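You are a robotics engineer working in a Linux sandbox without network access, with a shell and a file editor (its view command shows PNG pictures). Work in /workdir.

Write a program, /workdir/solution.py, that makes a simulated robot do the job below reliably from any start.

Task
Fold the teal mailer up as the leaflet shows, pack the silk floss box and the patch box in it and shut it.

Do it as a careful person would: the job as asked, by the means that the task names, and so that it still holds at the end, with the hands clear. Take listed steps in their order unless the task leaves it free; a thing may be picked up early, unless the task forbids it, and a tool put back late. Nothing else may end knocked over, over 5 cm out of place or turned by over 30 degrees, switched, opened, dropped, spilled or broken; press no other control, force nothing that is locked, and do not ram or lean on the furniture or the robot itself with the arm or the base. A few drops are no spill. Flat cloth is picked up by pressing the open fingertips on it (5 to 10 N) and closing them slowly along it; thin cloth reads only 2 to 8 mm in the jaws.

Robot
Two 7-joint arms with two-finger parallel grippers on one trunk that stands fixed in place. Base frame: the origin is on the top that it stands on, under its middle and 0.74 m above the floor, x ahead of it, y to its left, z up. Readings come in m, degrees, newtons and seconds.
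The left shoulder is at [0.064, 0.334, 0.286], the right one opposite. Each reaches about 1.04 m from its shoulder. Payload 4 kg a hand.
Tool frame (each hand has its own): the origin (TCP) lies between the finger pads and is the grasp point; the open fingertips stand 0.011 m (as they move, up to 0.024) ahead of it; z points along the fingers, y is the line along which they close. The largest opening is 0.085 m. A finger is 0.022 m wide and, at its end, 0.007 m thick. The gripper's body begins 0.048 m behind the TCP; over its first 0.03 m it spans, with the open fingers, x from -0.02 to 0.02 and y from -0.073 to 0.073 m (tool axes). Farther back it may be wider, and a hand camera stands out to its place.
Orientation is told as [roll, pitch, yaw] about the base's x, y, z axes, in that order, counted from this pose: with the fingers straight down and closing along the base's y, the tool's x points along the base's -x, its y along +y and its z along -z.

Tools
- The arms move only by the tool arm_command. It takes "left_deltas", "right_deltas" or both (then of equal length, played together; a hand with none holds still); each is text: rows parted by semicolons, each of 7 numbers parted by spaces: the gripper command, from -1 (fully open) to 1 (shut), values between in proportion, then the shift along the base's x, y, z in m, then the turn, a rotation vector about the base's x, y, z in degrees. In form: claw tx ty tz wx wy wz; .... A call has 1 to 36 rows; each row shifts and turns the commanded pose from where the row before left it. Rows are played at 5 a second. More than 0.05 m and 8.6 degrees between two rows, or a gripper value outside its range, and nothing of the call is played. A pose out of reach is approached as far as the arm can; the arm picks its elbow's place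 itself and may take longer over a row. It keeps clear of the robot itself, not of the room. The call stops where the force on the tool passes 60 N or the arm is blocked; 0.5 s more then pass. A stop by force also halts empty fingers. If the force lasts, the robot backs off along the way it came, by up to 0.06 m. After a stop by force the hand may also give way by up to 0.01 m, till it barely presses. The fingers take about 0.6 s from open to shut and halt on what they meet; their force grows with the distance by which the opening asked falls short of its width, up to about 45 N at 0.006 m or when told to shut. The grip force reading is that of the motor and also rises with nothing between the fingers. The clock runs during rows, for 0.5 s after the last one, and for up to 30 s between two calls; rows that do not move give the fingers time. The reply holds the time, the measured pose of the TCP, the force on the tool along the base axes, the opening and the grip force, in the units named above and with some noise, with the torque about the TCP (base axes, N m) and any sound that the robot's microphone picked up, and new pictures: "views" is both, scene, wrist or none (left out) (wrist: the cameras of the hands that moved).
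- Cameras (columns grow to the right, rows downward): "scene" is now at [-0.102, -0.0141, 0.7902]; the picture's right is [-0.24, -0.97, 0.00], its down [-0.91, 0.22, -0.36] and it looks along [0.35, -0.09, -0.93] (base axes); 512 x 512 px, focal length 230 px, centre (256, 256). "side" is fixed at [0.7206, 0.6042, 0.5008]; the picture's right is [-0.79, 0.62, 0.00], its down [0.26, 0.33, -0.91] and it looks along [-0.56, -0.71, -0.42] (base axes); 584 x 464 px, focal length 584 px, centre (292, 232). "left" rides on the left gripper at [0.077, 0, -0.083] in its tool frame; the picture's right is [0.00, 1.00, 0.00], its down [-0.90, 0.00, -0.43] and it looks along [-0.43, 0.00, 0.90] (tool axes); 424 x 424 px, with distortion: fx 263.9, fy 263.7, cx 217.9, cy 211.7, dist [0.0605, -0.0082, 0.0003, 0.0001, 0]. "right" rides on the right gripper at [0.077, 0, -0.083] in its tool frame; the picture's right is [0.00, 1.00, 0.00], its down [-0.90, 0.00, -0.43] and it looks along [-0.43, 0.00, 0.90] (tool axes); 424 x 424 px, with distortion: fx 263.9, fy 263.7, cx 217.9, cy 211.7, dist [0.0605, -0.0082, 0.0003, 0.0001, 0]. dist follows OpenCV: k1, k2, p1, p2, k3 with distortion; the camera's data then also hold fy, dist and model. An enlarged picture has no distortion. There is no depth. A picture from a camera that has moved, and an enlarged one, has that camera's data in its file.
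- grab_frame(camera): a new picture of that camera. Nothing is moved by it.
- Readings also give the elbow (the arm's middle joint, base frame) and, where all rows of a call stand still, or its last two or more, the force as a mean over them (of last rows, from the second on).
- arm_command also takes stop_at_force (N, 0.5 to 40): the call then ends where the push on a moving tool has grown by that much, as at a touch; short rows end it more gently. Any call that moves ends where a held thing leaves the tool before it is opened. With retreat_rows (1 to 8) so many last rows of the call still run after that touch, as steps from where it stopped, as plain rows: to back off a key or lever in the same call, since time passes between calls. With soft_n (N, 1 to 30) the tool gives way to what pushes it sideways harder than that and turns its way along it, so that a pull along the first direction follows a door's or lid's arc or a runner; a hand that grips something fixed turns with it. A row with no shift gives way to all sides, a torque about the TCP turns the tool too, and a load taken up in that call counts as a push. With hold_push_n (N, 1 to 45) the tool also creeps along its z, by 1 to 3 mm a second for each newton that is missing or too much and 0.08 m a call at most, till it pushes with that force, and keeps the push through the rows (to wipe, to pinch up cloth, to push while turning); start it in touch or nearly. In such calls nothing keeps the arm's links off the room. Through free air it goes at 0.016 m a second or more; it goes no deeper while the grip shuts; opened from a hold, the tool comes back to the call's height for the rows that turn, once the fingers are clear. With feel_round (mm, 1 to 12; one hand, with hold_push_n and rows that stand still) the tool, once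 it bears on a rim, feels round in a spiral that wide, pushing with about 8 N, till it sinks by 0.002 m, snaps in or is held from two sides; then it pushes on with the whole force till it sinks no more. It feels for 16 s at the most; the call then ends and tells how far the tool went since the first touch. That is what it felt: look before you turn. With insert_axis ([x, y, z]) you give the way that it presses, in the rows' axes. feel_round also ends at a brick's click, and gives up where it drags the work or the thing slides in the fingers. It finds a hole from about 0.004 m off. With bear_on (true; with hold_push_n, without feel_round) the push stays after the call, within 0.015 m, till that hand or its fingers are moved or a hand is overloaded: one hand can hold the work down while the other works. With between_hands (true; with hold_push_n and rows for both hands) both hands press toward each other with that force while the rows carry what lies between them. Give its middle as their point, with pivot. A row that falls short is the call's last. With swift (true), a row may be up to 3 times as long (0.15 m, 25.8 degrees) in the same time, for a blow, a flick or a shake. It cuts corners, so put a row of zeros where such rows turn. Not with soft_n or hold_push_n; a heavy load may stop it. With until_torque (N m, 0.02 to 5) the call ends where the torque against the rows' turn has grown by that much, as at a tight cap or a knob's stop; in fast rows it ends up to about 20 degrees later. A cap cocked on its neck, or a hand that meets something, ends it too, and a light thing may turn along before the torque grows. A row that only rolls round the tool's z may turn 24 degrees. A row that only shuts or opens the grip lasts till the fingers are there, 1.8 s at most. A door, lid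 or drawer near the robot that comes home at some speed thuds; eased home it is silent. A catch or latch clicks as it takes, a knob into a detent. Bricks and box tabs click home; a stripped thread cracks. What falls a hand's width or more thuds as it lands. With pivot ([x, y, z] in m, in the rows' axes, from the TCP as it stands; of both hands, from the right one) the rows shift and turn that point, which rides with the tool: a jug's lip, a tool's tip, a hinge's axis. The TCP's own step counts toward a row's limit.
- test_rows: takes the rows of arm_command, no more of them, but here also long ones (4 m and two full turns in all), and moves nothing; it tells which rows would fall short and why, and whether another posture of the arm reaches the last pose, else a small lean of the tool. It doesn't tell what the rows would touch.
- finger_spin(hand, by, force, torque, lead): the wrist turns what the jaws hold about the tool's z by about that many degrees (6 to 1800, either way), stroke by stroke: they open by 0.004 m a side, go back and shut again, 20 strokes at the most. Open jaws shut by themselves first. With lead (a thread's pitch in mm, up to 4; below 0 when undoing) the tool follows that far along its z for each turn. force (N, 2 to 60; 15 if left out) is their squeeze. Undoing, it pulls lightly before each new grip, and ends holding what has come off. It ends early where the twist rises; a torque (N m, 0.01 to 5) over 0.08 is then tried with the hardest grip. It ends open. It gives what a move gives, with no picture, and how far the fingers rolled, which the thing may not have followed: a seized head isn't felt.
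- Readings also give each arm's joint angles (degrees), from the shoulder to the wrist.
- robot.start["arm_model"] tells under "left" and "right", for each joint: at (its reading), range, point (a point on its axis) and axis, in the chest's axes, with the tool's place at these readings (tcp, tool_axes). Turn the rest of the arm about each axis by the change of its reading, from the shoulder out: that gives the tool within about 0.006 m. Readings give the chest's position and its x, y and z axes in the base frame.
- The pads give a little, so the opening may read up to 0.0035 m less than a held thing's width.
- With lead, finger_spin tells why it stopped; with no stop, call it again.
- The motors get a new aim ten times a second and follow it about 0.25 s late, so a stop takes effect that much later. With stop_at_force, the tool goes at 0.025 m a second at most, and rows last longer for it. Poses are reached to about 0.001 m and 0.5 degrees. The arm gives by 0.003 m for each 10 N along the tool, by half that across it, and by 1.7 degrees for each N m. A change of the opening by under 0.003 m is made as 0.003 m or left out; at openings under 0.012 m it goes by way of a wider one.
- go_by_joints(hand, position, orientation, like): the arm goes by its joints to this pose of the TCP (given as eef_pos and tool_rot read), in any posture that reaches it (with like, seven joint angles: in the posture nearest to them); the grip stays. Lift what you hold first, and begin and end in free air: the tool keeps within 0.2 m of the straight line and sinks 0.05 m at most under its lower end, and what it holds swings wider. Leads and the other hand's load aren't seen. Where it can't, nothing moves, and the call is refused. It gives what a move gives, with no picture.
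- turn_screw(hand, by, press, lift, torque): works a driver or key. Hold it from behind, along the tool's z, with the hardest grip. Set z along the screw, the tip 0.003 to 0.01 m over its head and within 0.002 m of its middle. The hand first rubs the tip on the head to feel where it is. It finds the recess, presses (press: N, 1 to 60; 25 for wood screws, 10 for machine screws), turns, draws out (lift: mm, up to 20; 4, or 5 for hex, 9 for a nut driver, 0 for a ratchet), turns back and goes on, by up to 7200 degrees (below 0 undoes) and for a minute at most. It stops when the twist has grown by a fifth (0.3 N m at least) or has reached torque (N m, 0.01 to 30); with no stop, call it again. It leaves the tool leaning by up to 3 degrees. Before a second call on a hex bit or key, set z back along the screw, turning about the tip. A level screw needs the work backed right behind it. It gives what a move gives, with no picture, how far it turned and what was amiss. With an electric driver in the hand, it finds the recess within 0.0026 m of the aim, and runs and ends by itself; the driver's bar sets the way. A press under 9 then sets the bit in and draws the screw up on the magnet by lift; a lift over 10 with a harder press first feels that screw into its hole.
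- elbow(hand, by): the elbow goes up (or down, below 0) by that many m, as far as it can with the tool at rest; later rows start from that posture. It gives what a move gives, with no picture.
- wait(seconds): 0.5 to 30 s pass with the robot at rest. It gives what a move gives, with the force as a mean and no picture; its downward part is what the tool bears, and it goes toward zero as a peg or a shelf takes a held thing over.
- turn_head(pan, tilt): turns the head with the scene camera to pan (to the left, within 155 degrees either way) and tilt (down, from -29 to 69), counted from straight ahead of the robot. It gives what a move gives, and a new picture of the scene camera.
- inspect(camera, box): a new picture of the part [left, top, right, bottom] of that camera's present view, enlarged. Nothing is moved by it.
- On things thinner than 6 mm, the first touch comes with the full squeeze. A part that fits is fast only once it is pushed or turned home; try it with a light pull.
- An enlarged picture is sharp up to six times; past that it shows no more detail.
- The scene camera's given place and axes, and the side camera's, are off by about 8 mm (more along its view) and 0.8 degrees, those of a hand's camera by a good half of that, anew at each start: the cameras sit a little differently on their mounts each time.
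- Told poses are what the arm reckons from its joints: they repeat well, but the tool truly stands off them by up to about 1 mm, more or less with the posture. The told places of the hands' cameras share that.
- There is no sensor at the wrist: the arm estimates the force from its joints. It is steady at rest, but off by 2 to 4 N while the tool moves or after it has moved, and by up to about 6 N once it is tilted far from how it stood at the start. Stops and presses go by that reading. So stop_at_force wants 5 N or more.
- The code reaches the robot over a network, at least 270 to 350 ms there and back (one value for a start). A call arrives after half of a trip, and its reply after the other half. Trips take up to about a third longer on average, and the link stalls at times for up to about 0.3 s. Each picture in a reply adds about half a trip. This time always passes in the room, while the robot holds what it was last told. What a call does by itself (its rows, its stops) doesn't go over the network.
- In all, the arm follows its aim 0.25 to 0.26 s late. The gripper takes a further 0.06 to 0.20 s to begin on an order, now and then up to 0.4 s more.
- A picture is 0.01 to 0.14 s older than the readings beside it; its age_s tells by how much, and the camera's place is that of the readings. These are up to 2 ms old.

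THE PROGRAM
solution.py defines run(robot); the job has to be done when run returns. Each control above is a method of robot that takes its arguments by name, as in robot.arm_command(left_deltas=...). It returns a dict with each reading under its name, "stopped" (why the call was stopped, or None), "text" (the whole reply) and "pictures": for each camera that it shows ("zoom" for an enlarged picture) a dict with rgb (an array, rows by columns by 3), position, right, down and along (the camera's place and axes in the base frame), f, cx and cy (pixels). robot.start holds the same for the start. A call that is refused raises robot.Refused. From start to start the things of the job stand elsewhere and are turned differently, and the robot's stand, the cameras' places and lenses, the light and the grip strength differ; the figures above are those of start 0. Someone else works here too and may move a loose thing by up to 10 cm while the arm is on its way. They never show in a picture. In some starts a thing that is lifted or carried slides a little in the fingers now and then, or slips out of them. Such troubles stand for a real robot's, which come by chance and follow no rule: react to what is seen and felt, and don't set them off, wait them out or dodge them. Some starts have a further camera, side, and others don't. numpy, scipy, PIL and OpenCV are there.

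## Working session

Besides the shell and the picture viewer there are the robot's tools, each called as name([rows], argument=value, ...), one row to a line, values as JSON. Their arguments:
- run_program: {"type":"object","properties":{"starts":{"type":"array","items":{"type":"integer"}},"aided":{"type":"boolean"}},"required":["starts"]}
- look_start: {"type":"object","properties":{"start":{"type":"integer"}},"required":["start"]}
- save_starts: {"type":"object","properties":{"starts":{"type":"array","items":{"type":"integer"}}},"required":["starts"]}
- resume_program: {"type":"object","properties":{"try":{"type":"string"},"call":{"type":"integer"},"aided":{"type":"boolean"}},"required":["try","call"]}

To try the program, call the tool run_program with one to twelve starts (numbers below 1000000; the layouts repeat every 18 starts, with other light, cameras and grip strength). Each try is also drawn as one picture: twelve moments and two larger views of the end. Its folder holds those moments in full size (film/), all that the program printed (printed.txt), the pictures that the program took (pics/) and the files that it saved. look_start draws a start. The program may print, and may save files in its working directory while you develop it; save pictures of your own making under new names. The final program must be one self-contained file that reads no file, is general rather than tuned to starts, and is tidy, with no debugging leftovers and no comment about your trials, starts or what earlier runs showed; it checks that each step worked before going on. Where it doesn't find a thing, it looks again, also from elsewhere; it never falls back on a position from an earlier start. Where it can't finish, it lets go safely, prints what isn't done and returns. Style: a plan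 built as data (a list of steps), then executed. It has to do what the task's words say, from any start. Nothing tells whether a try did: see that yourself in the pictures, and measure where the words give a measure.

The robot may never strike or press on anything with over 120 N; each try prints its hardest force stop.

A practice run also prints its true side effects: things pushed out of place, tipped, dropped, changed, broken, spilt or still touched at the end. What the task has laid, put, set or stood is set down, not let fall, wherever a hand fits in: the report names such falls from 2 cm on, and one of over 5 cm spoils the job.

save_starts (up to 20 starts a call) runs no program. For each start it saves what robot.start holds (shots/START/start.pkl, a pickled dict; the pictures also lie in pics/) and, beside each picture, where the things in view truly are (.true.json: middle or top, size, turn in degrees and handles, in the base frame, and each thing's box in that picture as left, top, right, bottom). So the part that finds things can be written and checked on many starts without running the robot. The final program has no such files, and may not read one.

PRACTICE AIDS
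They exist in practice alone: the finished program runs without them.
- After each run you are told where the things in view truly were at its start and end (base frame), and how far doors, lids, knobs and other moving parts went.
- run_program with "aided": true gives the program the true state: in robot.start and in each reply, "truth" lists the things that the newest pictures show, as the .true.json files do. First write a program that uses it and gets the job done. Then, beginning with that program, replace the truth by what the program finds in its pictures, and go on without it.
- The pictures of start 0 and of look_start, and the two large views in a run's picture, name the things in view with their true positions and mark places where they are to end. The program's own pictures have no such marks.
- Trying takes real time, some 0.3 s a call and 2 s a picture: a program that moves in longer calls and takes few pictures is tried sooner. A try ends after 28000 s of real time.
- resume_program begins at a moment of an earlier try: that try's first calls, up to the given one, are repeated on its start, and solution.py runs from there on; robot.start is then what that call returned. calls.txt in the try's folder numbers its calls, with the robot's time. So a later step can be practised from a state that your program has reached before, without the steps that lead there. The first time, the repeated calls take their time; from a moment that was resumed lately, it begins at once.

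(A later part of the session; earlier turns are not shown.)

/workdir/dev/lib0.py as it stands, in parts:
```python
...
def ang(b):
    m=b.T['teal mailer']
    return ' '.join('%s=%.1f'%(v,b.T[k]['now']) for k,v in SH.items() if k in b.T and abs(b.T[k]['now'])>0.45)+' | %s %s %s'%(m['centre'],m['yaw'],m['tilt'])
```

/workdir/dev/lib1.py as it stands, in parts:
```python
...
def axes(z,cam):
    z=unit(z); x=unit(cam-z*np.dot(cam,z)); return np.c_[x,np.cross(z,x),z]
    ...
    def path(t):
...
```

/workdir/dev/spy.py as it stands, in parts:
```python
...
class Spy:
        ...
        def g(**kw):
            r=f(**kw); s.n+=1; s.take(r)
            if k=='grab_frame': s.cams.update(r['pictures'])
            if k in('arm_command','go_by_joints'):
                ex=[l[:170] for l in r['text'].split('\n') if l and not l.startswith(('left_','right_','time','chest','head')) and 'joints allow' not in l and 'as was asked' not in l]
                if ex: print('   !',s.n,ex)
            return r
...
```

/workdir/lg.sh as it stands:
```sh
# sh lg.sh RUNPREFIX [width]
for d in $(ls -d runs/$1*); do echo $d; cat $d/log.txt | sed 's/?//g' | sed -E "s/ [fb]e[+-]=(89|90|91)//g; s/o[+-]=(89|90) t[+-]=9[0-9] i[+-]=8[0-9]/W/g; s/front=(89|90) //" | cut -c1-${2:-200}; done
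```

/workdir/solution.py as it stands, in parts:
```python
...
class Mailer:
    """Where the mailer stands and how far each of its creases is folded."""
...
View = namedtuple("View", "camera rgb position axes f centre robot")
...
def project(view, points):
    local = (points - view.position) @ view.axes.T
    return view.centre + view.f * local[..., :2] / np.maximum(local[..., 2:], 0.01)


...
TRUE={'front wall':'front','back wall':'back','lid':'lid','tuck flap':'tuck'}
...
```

View /workdir/v/a.png

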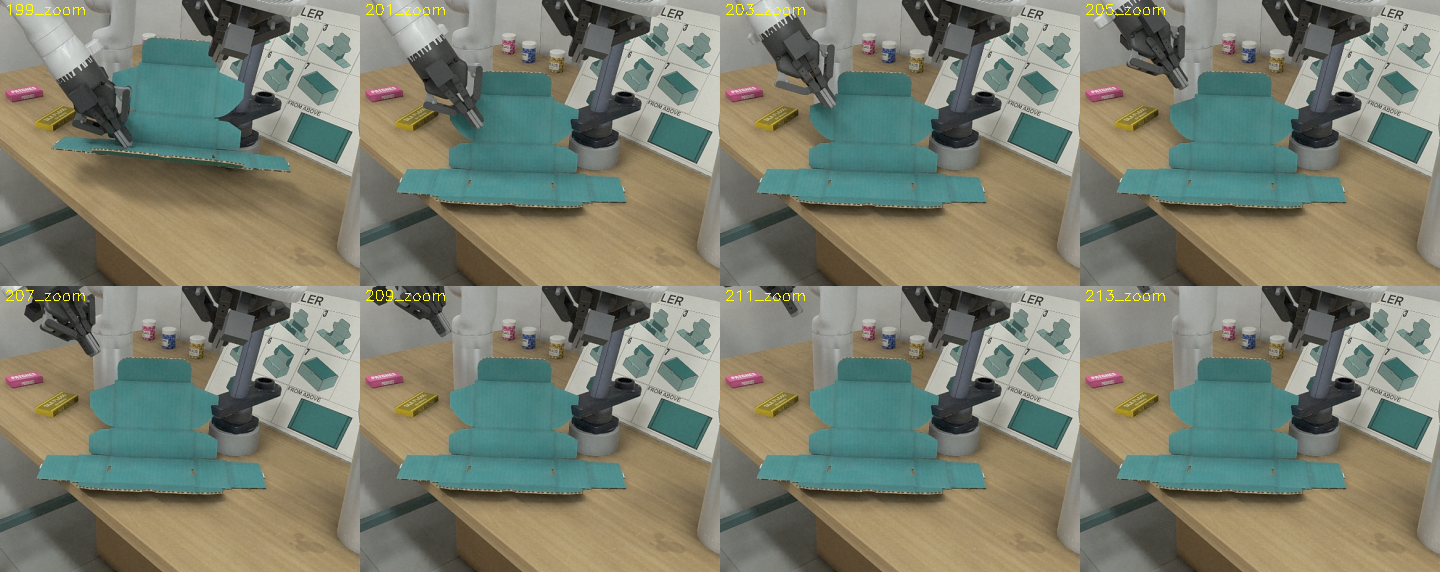

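```bash
cd /workdir && cat > dev/ld.py <<'EOF'
import sys,glob,pickle; sys.path.insert(0,'.'); sys.path.insert(0,'dev')
import solution as S, builtins
from solution import *
print=S.print=builtins.print
def load(f):
    d=pickle.load(open(f,'rb')); d['views']=[View(*v)._replace(rgb=cv2.imdecode(v[1],1)) for v in d['views']]
    T=d['T']; m=T['teal mailer']; g=d['guess'][2] if 'guess' in d else {}
    d['true']=Mailer(m['centre'],m['yaw'],{**g,**{v:T[k]['now'] for k,v in TRUE.items() if k in T and d['seen'][k]<4}}); d['tilt']=m['tilt']
    if 'guess' in d: d['guess']=Mailer(*d['guess'])
    return d
def sheet(ims,cols,S=None,name='v/a.png'):
    ims=[cv2.resize(im,(S,int(S*im.shape[0]/im.shape[1])),interpolation=cv2.INTER_AREA) if S else im for im in ims]
    while len(ims)%cols: ims.append(ims[0]*0)
    cv2.imwrite(name,np.vstack([np.hstack(ims[i:i+cols]) for i in range(0,len(ims),cols)])[...,::-1])
EOF
cat > /tmp/a.py <<'EOF'
from ld import *
d=load('runs/080_start0/d001_cal.pkl'); m=d['true']; ims=[]
for v in d['views']:
    print(v.camera,v.rgb.shape,v.f,v.position)
for v in d['views'][:4]:
    K=4000; xs=np.arange(-0.1,0.1,1/K); ys=np.arange(0.05,-0.05,-1/K)
    P=np.stack([*np.meshgrid(xs,ys),np.full((len(ys),len(xs)),0.003)],-1)@m.axes.T+m.middle
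    uv=np.float32(project(v,P)); im=cv2.remap(v.rgb,uv,None,cv2.INTER_CUBIC)
    for x in np.arange(-0.09,0.091,0.01): cv2.line(im,(int((x+0.1)*K),0),(int((x+0.1)*K),15),(255,0,0))
    for y in np.arange(-0.04,0.041,0.01): cv2.line(im,(0,int((0.05-y)*K)),(15,int((0.05-y)*K)),(255,0,0))
    ims.append(im)
sheet(ims,2)
EOF
PYTHONPATH=dev python3 /tmp/a.py; sh lg.sh 080_start8 150 | head -64; sh lg.sh 080_start9 150 | grep -A4 "front ear"
```

```text
runs/080_start8
[23 58s] surveyed:  | [0.138, 0.092, 0.002] -77  
== clear the patch box out of the way 23
box patch box left [-0.15 -0.15 -0.98] [-0.15 -0.15 -0.98] [0.1697 0.5497 0.0078]
[31 81s] down:  | [0.138, 0.092, 0.002] -77  lag [ 0.6 -0.  -0.4] gap 0.0513
[36 87s] done:  | [0.138, 0.092, 0.002] -77  
== slide the blank within reach of both hands 36
PUSH left False 0.183 0.0424 -0.047 -0.999 0.17 23.0 -23.0 0.138 0.092 -77.0 0.088 0.131 -113
[48 119s] done:  | [0.097, 0.121, 0.002] -103  
== slide the blank within reach of both hands 48
PUSH left False -0.067 0.215 0.933 0.36 0.08 0.0 0.0 0.097 0.121 -103.0 0.101 0.109 -120
[58 143s] done:  | [0.092, 0.107, 0.002] -119  
== slide the blank within reach of both hands 58
PUSH right False -0.1227 -0.0487 -0.383 0.924 0.12 32.0 0.0 0.092 0.107 -119.0 0.15 0.088 -144
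[71 174s] done:  | [0.132, 0.094, 0.002] -137  
== slide the blank within reach of both hands 71
PUSH left True 0.0 0.055 -0.866 -0.5 0.091 0.0 0.0 0.132 0.094 -137.0 0.147 0.142 -137
[81 189s] done:  | [0.149, 0.155, 0.002] -136  
== lift the tuck flap 81
hold left [-0.0036  0.1301  0.006 ] [ 0.3   0.07 -0.95] [-0.7  0.7 -0.2] work [0.     0.2685 0.03  ] [ 0.  0. -1.]
[90 213s] peak: tuck=57 | [0.149, 0.157, 0.002] -136  lag [-0.5  5.9  2.7] gap 0.0000
[98 229s] done: tuck=25 | [0.149, 0.157, 0.002] -136  
== swing the lid up 98
hold left [-0.1596 -0.0267  0.0067] [-0.27 -0.14 -0.95] [ 0.7  0.7 -0.3] work [0.     0.2663 0.0456] [-0.29  0.3  -0.91]
[106 248s] peak: back=128 lid=9 tuck=29 | [0.148, 0.158, 0.002] -136  lag [ 0.7  0.4 -0.1] gap 0.0000
[114 258s] done: back=61 tuck=26 | [0.148, 0.158, 0.002] -136  
== crease the back wall 114
hold left [-0.1596 -0.0267  0.0067] [-0.27 -0.14 -0.95] [ 0.7  0.7 -0.3] work [-0.      0.1022  0.0707] [-0.4   0.41 -0.82]
[123 276s] peak: back=142 tuck=26 be+=-9 be-=-9 | [0.146, 0.16, 0.002] -137  lag [-0.3  4.7  8.3] gap 0.0000
[132 310s] done: back=87 tuck=26 be+=-11 be-=-11 | [0.146, 0.16, 0.002] -137  
== lift the front wall 132
draw left 0 0.02
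hold right [-0.0706  0.0101  0.0074] [-0.42  0.39 -0.82] [-0.8 -0.5  0.2] work [-0.062  -0.1265  0.03  ] [ 0.  0. -1.]
[152 348s] peak: front=53 back=86 tuck=26 be+=-11 be-=-11 | [0.187, 0.032, 0.002] 121  lag [-0.3 -6.4  2.7] gap 0.0000
[159 357s] done: front=23 back=86 tuck=26 be+=-11 be-=-11 | [0.2, 0.006, 0.002] 126  
== crease the front wall 159
draw left 0 0.033
hold right [-0.0819  0.0278  0.0091] [-0.56  0.14 -0.82] [ 0.7  0.6 -0.4] work [-0.035  -0.1228  0.046 ] [-0.4  -0.29 -0.87]
[180 407s] peak: front=146 back=80 tuck=26 fe+=-25 be+=-11 fe-=-25 be-=-11 | [0.198, 0.006, 0.002] 127  lag [-0.3 -4.3  8.1] gap 0.0000
[189 443s] done: back=80 tuck=26 fe+=-23 be+=-11 fe-=-23 be-=-11 | [0.198, 0.006, 0.002] 127  
== fold a back ear in 189
draw left 0 0.033
hold left [0.0599 0.0099 0.0079] [-0.35 -0.27 -0.9 ] [ 0.7  0.5 -0.4] work [-0.1225  0.1078  0.0741] [-0.65  0.28 -0.71]
[210 482s] peak: back=78 tuck=26 fe+=-23 be+=-11 fe-=-23 be-=162 | [0.198, 0.006, 0.002] 127  lag [-0.5  0.4 -0.5] gap 0.0000
[218 492s] done: back=77 tuck=26 fe+=-23 be+=-11 fe-=-23 be-=84 | [0.198, 0.006, 0.002] 127  
== fold a front ear in 218
draw left 0 0.024
hold left [0.0589 0.0099 0.0081] [-0.35 -0.27 -0.9 ] [ 0.8  0.4 -0.4] work [-0.1315 -0.0819  0.0674] [ 0.  0. -1.]
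[239 532s] peak: front=94 back=84 tuck=25 fe+=-23 be+=-11 fe-=127 be-=84 | [0.174, 0.045, 0.002] 121  lag [-10.9  -0.2   0.2] gap 0.0000
[247 543s] done: back=84 tuck=25 fe+=-23 be+=-11 fe-=67 be-=84 | [0.177, 0.042, 0.002] 121  
== fold a front ear in 247
draw left 0 0.059
hold left [0.0589 0.0099 0.0081] [-0.35 -0.27 -0.9 ] [ 0.8  0.4 -0.4] work [-0.1361 -0.0339  0.0675] [ 0.  0. -1.]
[268 578s] peak: front=79 back=88 tuck=25 fe+=-23 be+=-11 fe-=163 be-=84 | [0.192, 0.032, 0.002] 120  lag [ 0.2  0.3 -0.1] gap 0.0000
[276 589s] done: front=78 back=88 tuck=25 fe+=-23 be+=-11 fe-=84 be-=84 | [0.192, 0.032, 0.002] 120  
== fold a back ear in 276
draw left 0 0.057
hold right [-0.0387  0.004   0.0057] [-0.35  0.27 -0.9 ] [-0.5 -0.9 -0.1] work [0.1226 0.1077 0.0741] [-0.61 -0.35 -0.71]
[297 630s] peak: front=54 back=76 tuck=26 fe+=-9 be+=166 fe-=84 be-=84 | [0.191, -0.03, 0.002] 58  lag [ 0.4  0.6 -0.1] gap 0.0000
[305 643s] done: front=72 back=76 tuck=26 fe+=-16 be+=88 fe-=84 be-=84 | [0.191, -0.03, 0.002] 59  
== fold a front ear in 305
hold right [-0.0647 -0.018   0.0043] [ 0.12 -0.12 -0.98] [-0.5 -0.9  0. ] work [ 0.1321 -0.0946  0.0566] [ 0.  0. -1.]
[315 670s] peak: front=69 back=76 tuck=26 fe+=172 be+=88 fe-=84 be-=84 | [0.191, -0.03, 0.002] 59  lag [ 0.6  0.4 -0.1] gap 0.0000
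[324 689s] done: front=73 back=76 tuck=26 be+=88 fe-=84 be-=84 | [0.191, -0.03, 0.002] 59  
== fold a front ear in 187
hold left [ 0.0647 -0.018   0.0043] [ 0.12  0.12 -0.98] [-0.5  0.9  0. ] work [-0.1312 -0.0819  0.0675] [ 0.  0. -1.]
TIGHT left -0.0009 [0.2667 0.1879 0.3236] [0.1661 0.0928 0.0581]
[197 472s] peak: front=75 back=78 tuck=26 fe+=-24 be+=-11 fe-=168 be-=84 | [0.183, 0.032, 0.002] 119  lag [-0.3  0.2  0.2] gap 0.0000
[206 491s] done: front=75 back=78 tuck=26 fe+=-24 be+=-11 fe-=87 be-=84 | [0.183, 0.032, 0.002] 119  
--
== fold a front ear in 235
hold right [-0.065  -0.018   0.0043] [ 0.12 -0.12 -0.98] [-0.5 -0.9  0. ] work [ 0.1309 -0.0919  0.0588] [ 0.  0. -1.]
[245 569s] peak: front=70 back=78 tuck=26 fe+=172 be+=83 fe-=82 be-=84 | [0.19, -0.029, 0.002] 60  lag [0.3 0.7 0. ] gap 0.0000
[254 586s] done: front=73 back=78 tuck=26 be+=83 fe-=82 be-=84 | [0.19, -0.029, 0.002] 60  
== stand the front wall straight 254Traceback (most recent call last):
  File "/tmp/a.py", line 1, in <module>
    from ld import *
  File "/workdir/dev/ld.py", line 2, in <module>
    import solution as S, builtins
  File "/workdir/solution.py", line 12, in <module>
    import cv2
ModuleNotFoundError: No module named 'cv2'
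```

View /workdir/v/a.png

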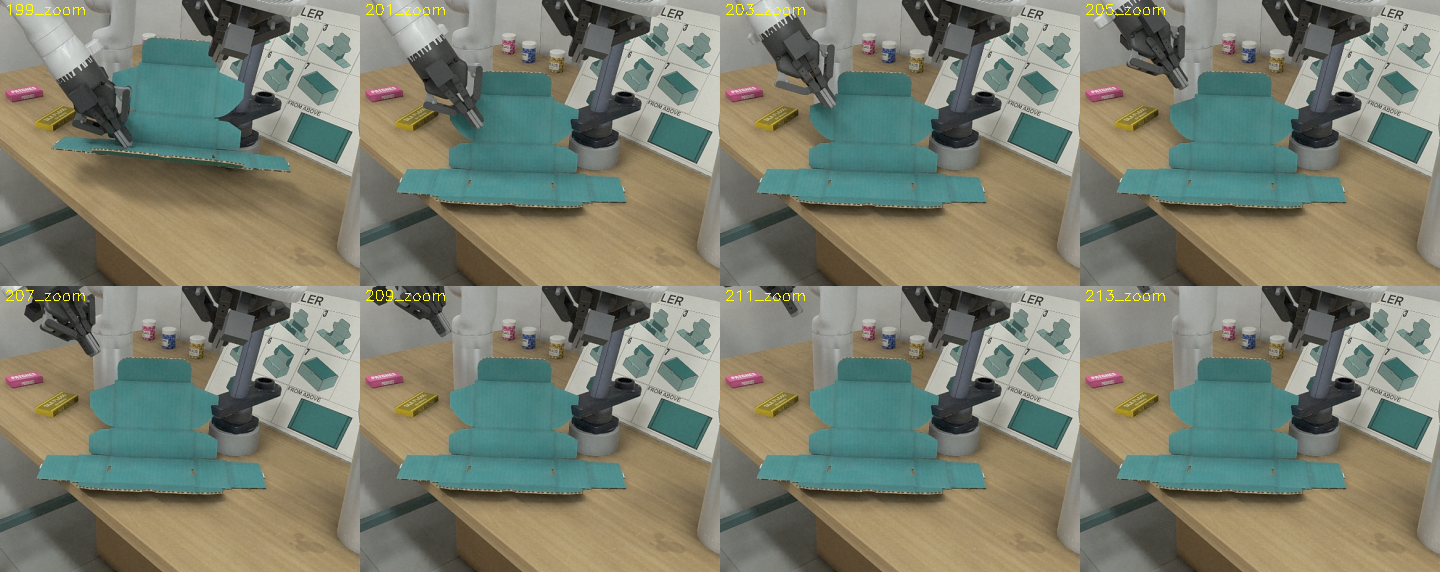

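```bash
cd /workdir && cp /tmp/a.py dev/a.py && python3 dev/a.py; cat > dev/seq.py <<'EOF'
from ld import *
for f in sorted(glob.glob('runs/%s/d*.pkl'%sys.argv[1]))[int(sys.argv[2]):int(sys.argv[3])]:
    d=load(f); g=d.get('guess'); t=d['true']
    print(f.split('/')[-1],d['n'],(g.middle[:2].round(3),round(g.yaw)) if g else '',t.middle[:2],t.yaw,d['tilt'],d['seen']['teal mailer'],[(k,v['centre'][:2],v['yaw']) for k,v in d['T'].items() if 'leaflet' in k])
EOF
python3 dev/seq.py 080_start8 0 40
```

```text
left (424, 424, 3) 414.7 [ 0.2992 -0.1915  0.3407]
left (424, 424, 3) 388.4 [ 0.24   -0.0309  0.3802]
right (424, 424, 3) 427.9 [0.3002 0.0485 0.3405]
right (424, 424, 3) 384.3 [ 0.2419 -0.1107  0.38  ]
scene (512, 512, 3) 906.4 [-0.1003  0.0001  0.7902]
left (424, 424, 3) 507.8 [0.3397 0.2703 0.35  ]
right (424, 424, 3) 481.2 [ 0.3403 -0.2688  0.3505]
d000_find.pkl 8  [0.138 0.092] -77.0 0 0 [('mailer leaflet', [0.47, 0.185], -76.0)]
d001_cal.pkl 23 (array([0.138, 0.092]), -77) [0.138 0.092] -77.0 0 0 [('mailer leaflet', [0.47, 0.185], -76.0)]
d002_box.pkl 23 (array([0.138, 0.092]), -77) [0.138 0.092] -77.0 0 0 [('mailer leaflet', [0.47, 0.185], -76.0)]
d003_box.pkl 23 (array([0.138, 0.092]), -77) [0.138 0.092] -77.0 0 0 [('mailer leaflet', [0.47, 0.185], -76.0)]
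d004_box.pkl 25 (array([0.138, 0.092]), -77) [0.138 0.092] -77.0 0 0 [('mailer leaflet', [0.47, 0.185], -76.0)]
d005_track.pkl 36 (array([0.138, 0.092]), -77) [0.138 0.092] -77.0 0 0 [('mailer leaflet', [0.47, 0.185], -76.0)]
d006_box.pkl 36 (array([0.138, 0.092]), -77) [0.138 0.092] -77.0 0 0 [('mailer leaflet', [0.47, 0.185], -76.0)]
d007_confirm.pkl 41 (array([0.138, 0.092]), -77) [0.138 0.092] -77.0 0 0 [('mailer leaflet', [0.47, 0.185], -76.0)]
d008_track.pkl 48 (array([0.088, 0.131]), -113) [0.097 0.121] -103.0 0 0 [('mailer leaflet', [0.47, 0.185], -76.0)]
d009_confirm.pkl 52 (array([0.097, 0.121]), -103) [0.097 0.121] -103.0 0 0 [('mailer leaflet', [0.47, 0.185], -76.0)]
d010_track.pkl 58 (array([0.101, 0.109]), -120) [0.092 0.107] -119.0 0 0 [('mailer leaflet', [0.47, 0.185], -76.0)]
d011_confirm.pkl 63 (array([0.092, 0.107]), -119) [0.092 0.107] -119.0 0 0 [('mailer leaflet', [0.47, 0.185], -76.0)]
d012_track.pkl 71 (array([0.15 , 0.088]), -144) [0.132 0.094] -137.0 0 0 [('mailer leaflet', [0.47, 0.185], -76.0)]
d013_confirm.pkl 75 (array([0.132, 0.094]), -137) [0.132 0.094] -137.0 0 0 [('mailer leaflet', [0.47, 0.185], -76.0)]
d014_track.pkl 81 (array([0.147, 0.142]), -137) [0.149 0.155] -136.0 0 0 [('mailer leaflet', [0.47, 0.185], -76.0)]
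d015_confirm.pkl 86 (array([0.149, 0.155]), -136) [0.149 0.155] -136.0 0 0 [('mailer leaflet', [0.47, 0.185], -76.0)]
d016_track.pkl 98 (array([0.149, 0.155]), -136) [0.149 0.157] -136.0 0 0 [('mailer leaflet', [0.47, 0.185], -76.0)]
d017_confirm.pkl 102 (array([0.149, 0.157]), -136) [0.149 0.157] -136.0 0 0 [('mailer leaflet', [0.47, 0.185], -76.0)]
d018_track.pkl 114 (array([0.149, 0.157]), -136) [0.148 0.158] -136.0 0 0 [('mailer leaflet', [0.47, 0.185], -76.0)]
d019_confirm.pkl 118 (array([0.148, 0.158]), -136) [0.148 0.158] -136.0 0 0 [('mailer leaflet', [0.47, 0.185], -76.0)]
d020_track.pkl 132 (array([0.148, 0.158]), -136) [0.146 0.16 ] -137.0 0 0 [('mailer leaflet', [0.47, 0.185], -76.0)]
d021_confirm.pkl 136 (array([0.146, 0.16 ]), -137) [0.146 0.16 ] -137.0 0 0 [('mailer leaflet', [0.47, 0.185], -76.0)]
d022_track.pkl 144 (array([0.19, 0.03]), 120) [0.193 0.032] 120.0 0 0 [('mailer leaflet', [0.47, 0.185], -76.0)]
d023_confirm.pkl 148 (array([0.193, 0.032]), 120) [0.193 0.032] 120.0 0 0 [('mailer leaflet', [0.47, 0.185], -76.0)]
d024_track.pkl 159 (array([0.193, 0.032]), 120) [0.2   0.006] 126.0 0 0 [('mailer leaflet', [0.47, 0.185], -76.0)]
d025_confirm.pkl 163 (array([0.2  , 0.006]), 126) [0.2   0.006] 126.0 0 0 [('mailer leaflet', [0.47, 0.185], -76.0)]
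d026_track.pkl 171 (array([0.19, 0.03]), 120) [0.2   0.006] 126.0 0 0 [('mailer leaflet', [0.47, 0.185], -76.0)]
d027_confirm.pkl 175 (array([0.2  , 0.006]), 126) [0.2   0.006] 126.0 0 0 [('mailer leaflet', [0.47, 0.185], -76.0)]
d028_track.pkl 189 (array([0.2  , 0.006]), 126) [0.198 0.006] 127.0 0 0 [('mailer leaflet', [0.487, 0.19], -74.0)]
d029_confirm.pkl 193 (array([0.198, 0.006]), 127) [0.198 0.006] 127.0 0 0 [('mailer leaflet', [0.487, 0.19], -74.0)]
d030_track.pkl 201 (array([0.19, 0.03]), 120) [0.198 0.006] 127.0 0 0 [('mailer leaflet', [0.487, 0.19], -74.0)]
d031_confirm.pkl 205 (array([0.198, 0.006]), 127) [0.198 0.006] 127.0 0 0 [('mailer leaflet', [0.487, 0.19], -74.0)]
d032_track.pkl 218 (array([0.198, 0.006]), 127) [0.198 0.006] 127.0 0 0 [('mailer leaflet', [0.487, 0.19], -74.0)]
d033_confirm.pkl 222 (array([0.198, 0.006]), 127) [0.198 0.006] 127.0 0 0 [('mailer leaflet', [0.487, 0.19], -74.0)]
d034_track.pkl 230 (array([0.19, 0.03]), 120) [0.189 0.028] 120.0 0 0 [('mailer leaflet', [0.487, 0.19], -74.0)]
d035_confirm.pkl 234 (array([0.189, 0.028]), 120) [0.189 0.028] 120.0 0 0 [('mailer leaflet', [0.487, 0.19], -74.0)]
d036_track.pkl 247 (array([0.189, 0.028]), 120) [0.177 0.042] 121.0 0 0 [('mailer leaflet', [0.487, 0.19], -74.0)]
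d037_confirm.pkl 251 (array([0.177, 0.042]), 121) [0.177 0.042] 121.0 0 0 [('mailer leaflet', [0.487, 0.19], -74.0)]
d038_track.pkl 259 (array([0.19, 0.03]), 120) [0.192 0.032] 120.0 0 0 [('mailer leaflet', [0.487, 0.19], -74.0)]
d039_confirm.pkl 263 (array([0.192, 0.032]), 120) [0.192 0.032] 120.0 0 0 [('mailer leaflet', [0.487, 0.19], -74.0)]
```

View /workdir/v/a.png

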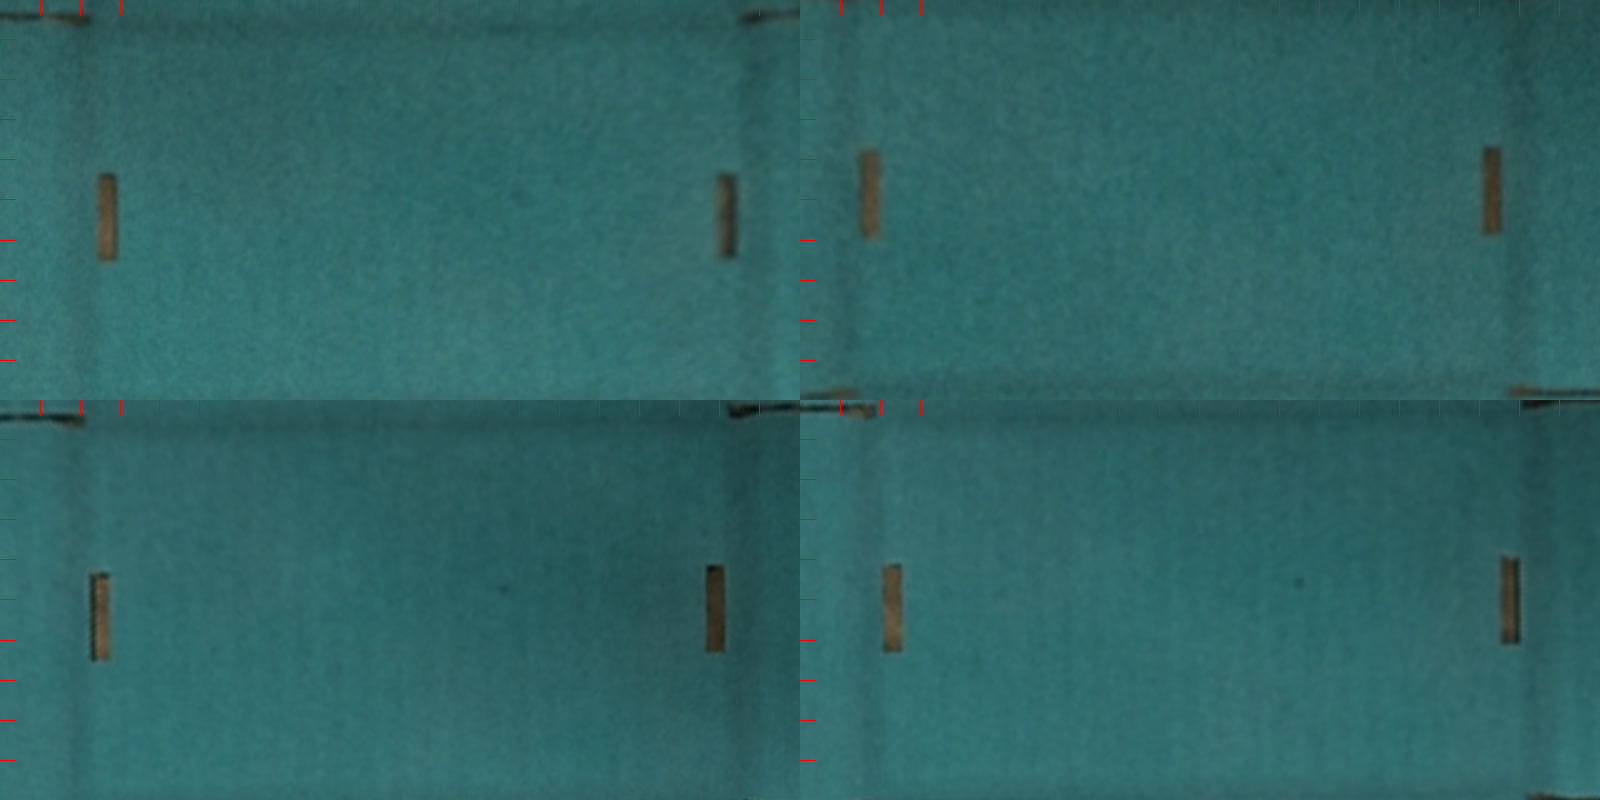

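```bash
cd /workdir && cat > dev/sh.py <<'EOF'
from ld import *
ims=[]
for k in sys.argv[3:]:
    d=load(glob.glob('runs/%s/d%03d*.pkl'%(sys.argv[1],int(k)))[0])
    for v in d['views']:
        im=(255*(v.rgb/255.)**0.75).astype(np.uint8); cv2.putText(im,'%s %s %s'%(k,d['kind'],v.camera),(4,16),0,0.6,(255,255,0),1); ims.append(im)
sheet(ims,int(sys.argv[2]),400)
EOF
python3 dev/sh.py 080_start8 3 25 26 27; sed -n 160,182p runs/080_start8/calls.txt | tr '\n' ';'
```

```text
160 363.2 s arm_command;161 363.5 s inspect;162 364.0 s inspect;163 364.5 s inspect;164 366.6 s arm_command;165 368.4 s arm_command;166 369.9 s arm_command;167 371.4 s arm_command;168 375.4 s arm_command;169 375.8 s inspect;170 376.3 s inspect;171 376.8 s inspect;172 392.8 s arm_command;173 393.1 s inspect;174 393.7 s inspect;175 394.2 s inspect;176 395.4 s arm_command;177 397.2 s arm_command;178 400.5 s arm_command;179 405.0 s arm_command;180 407.0 s arm_command;181 427.8 s wait;182 431.8 s arm_command;
```

View /workdir/v/a.png

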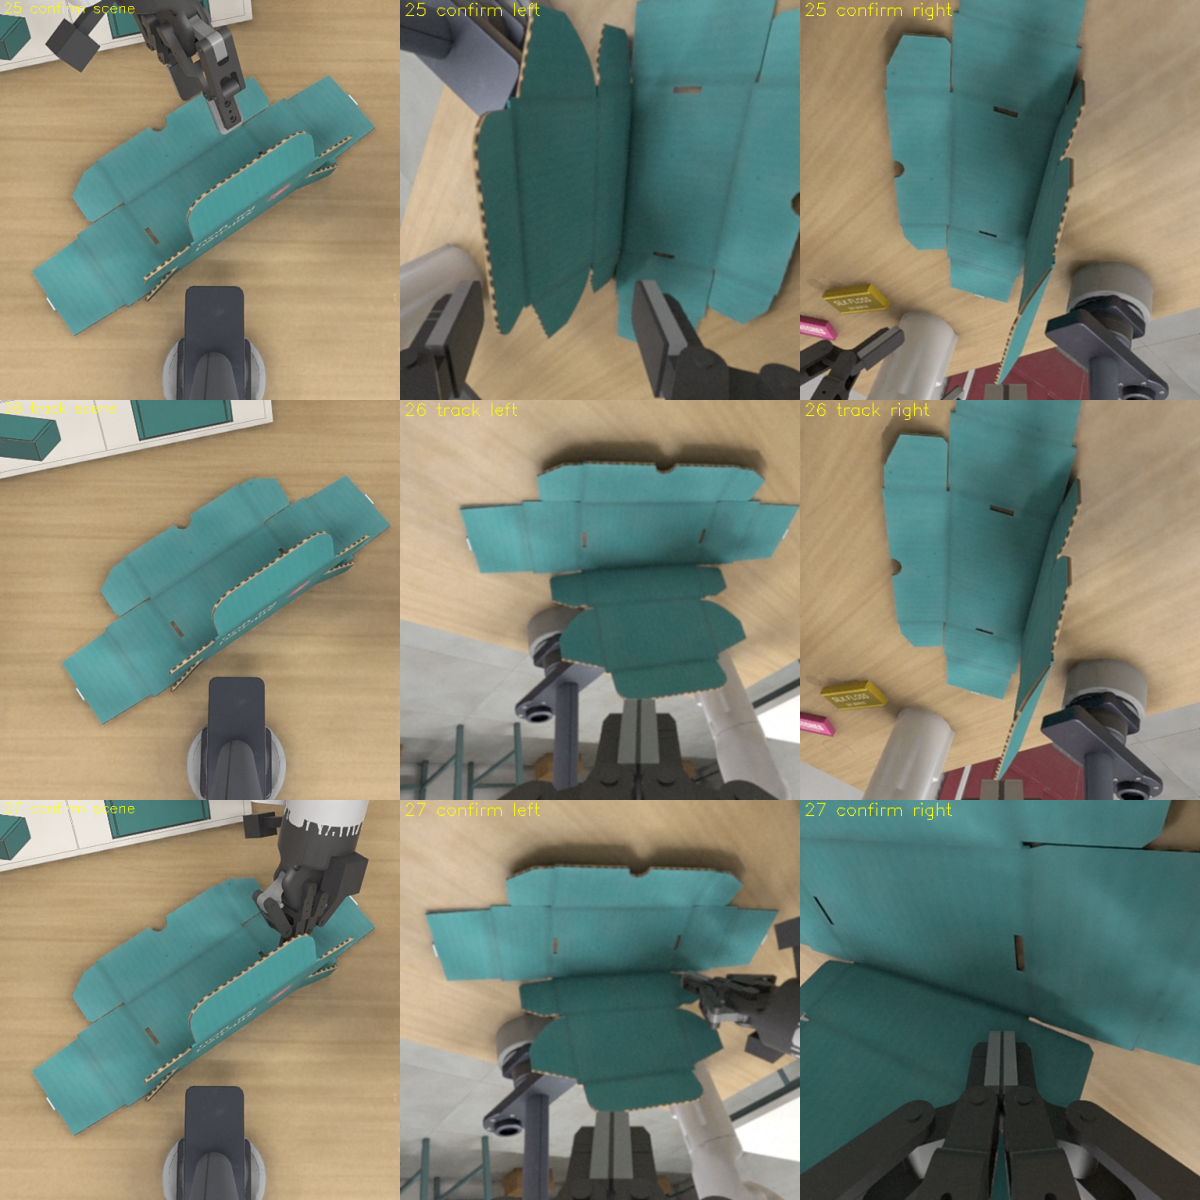

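```bash
cd /workdir && grep -h "BOX\|MOVED" runs/080*/log.txt; cat > dev/a.py <<'EOF'
from ld import *
ims=[]
for f in ['080_start0/d001','080_start5/d001','080_start8/d001','080_start9/d001']:
    d=load(glob.glob('runs/%s*'%f)[0])
    run=f.split('/')[0]
    fs=sorted(glob.glob('runs/%s/d*track.pkl'%run)); e=load(fs[-4])
    for v in [d['views'][4]]+e['views']:
        r,g,b=np.float32(v.rgb).transpose(2,0,1); t=(np.minimum(g,b)-r)/(g+10)
        print(f,v.camera,np.percentile(t[t>0.15],[10,50,90]).round(2),np.percentile(t[t<-0.12],[10,50,90]).round(2))
        ims.append(cv2.resize(np.dstack([np.uint8(np.clip(128+t*220,0,255))]*3),(400,400)))
sheet(ims,4)
EOF
python3 dev/a.py
```

```text
MOVED [ 0.13  -0.057  0.   ] 157.0 [ 0.19  -0.069  0.   ] 125.0
BOX silk floss box expected [0.1916 0.0592 0.021 ] is [0.192 0.061 0.011] 0
BOX silk floss box expected [0.1916 0.0582 0.021 ] is [0.192 0.061 0.011] 0
080_start0/d001 scene [0.43 0.47 0.5 ] [-0.44 -0.4  -0.35]
080_start0/d001 scene [0.38 0.45 0.49] [-0.4  -0.36 -0.33]
080_start0/d001 left [0.29 0.44 0.53] [-0.5  -0.47 -0.43]
080_start0/d001 right [0.38 0.47 0.51] [-0.44 -0.4  -0.36]
080_start5/d001 scene [0.43 0.46 0.49] [-0.52 -0.49 -0.44]
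080_start5/d001 scene [0.42 0.48 0.55] [-0.52 -0.48 -0.44]
080_start5/d001 left [0.4  0.48 0.53] [-0.46 -0.36 -0.21]
080_start5/d001 right [0.35 0.42 0.49] [-0.5  -0.43 -0.31]
080_start8/d001 scene [0.42 0.46 0.49] [-0.54 -0.5  -0.45]
080_start8/d001 scene [0.37 0.46 0.53] [-0.53 -0.5  -0.46]
080_start8/d001 left [0.37 0.45 0.51] [-0.47 -0.37 -0.32]
080_start8/d001 right [0.36 0.43 0.52] [-0.84 -0.5  -0.24]
080_start9/d001 scene [0.43 0.46 0.49] [-0.46 -0.4  -0.32]
080_start9/d001 scene [0.31 0.45 0.52] [-0.48 -0.37 -0.31]
080_start9/d001 left [0.38 0.48 0.54] [-0.47 -0.44 -0.4 ]
080_start9/d001 right [0.4  0.48 0.53] [-0.46 -0.4  -0.31]
```

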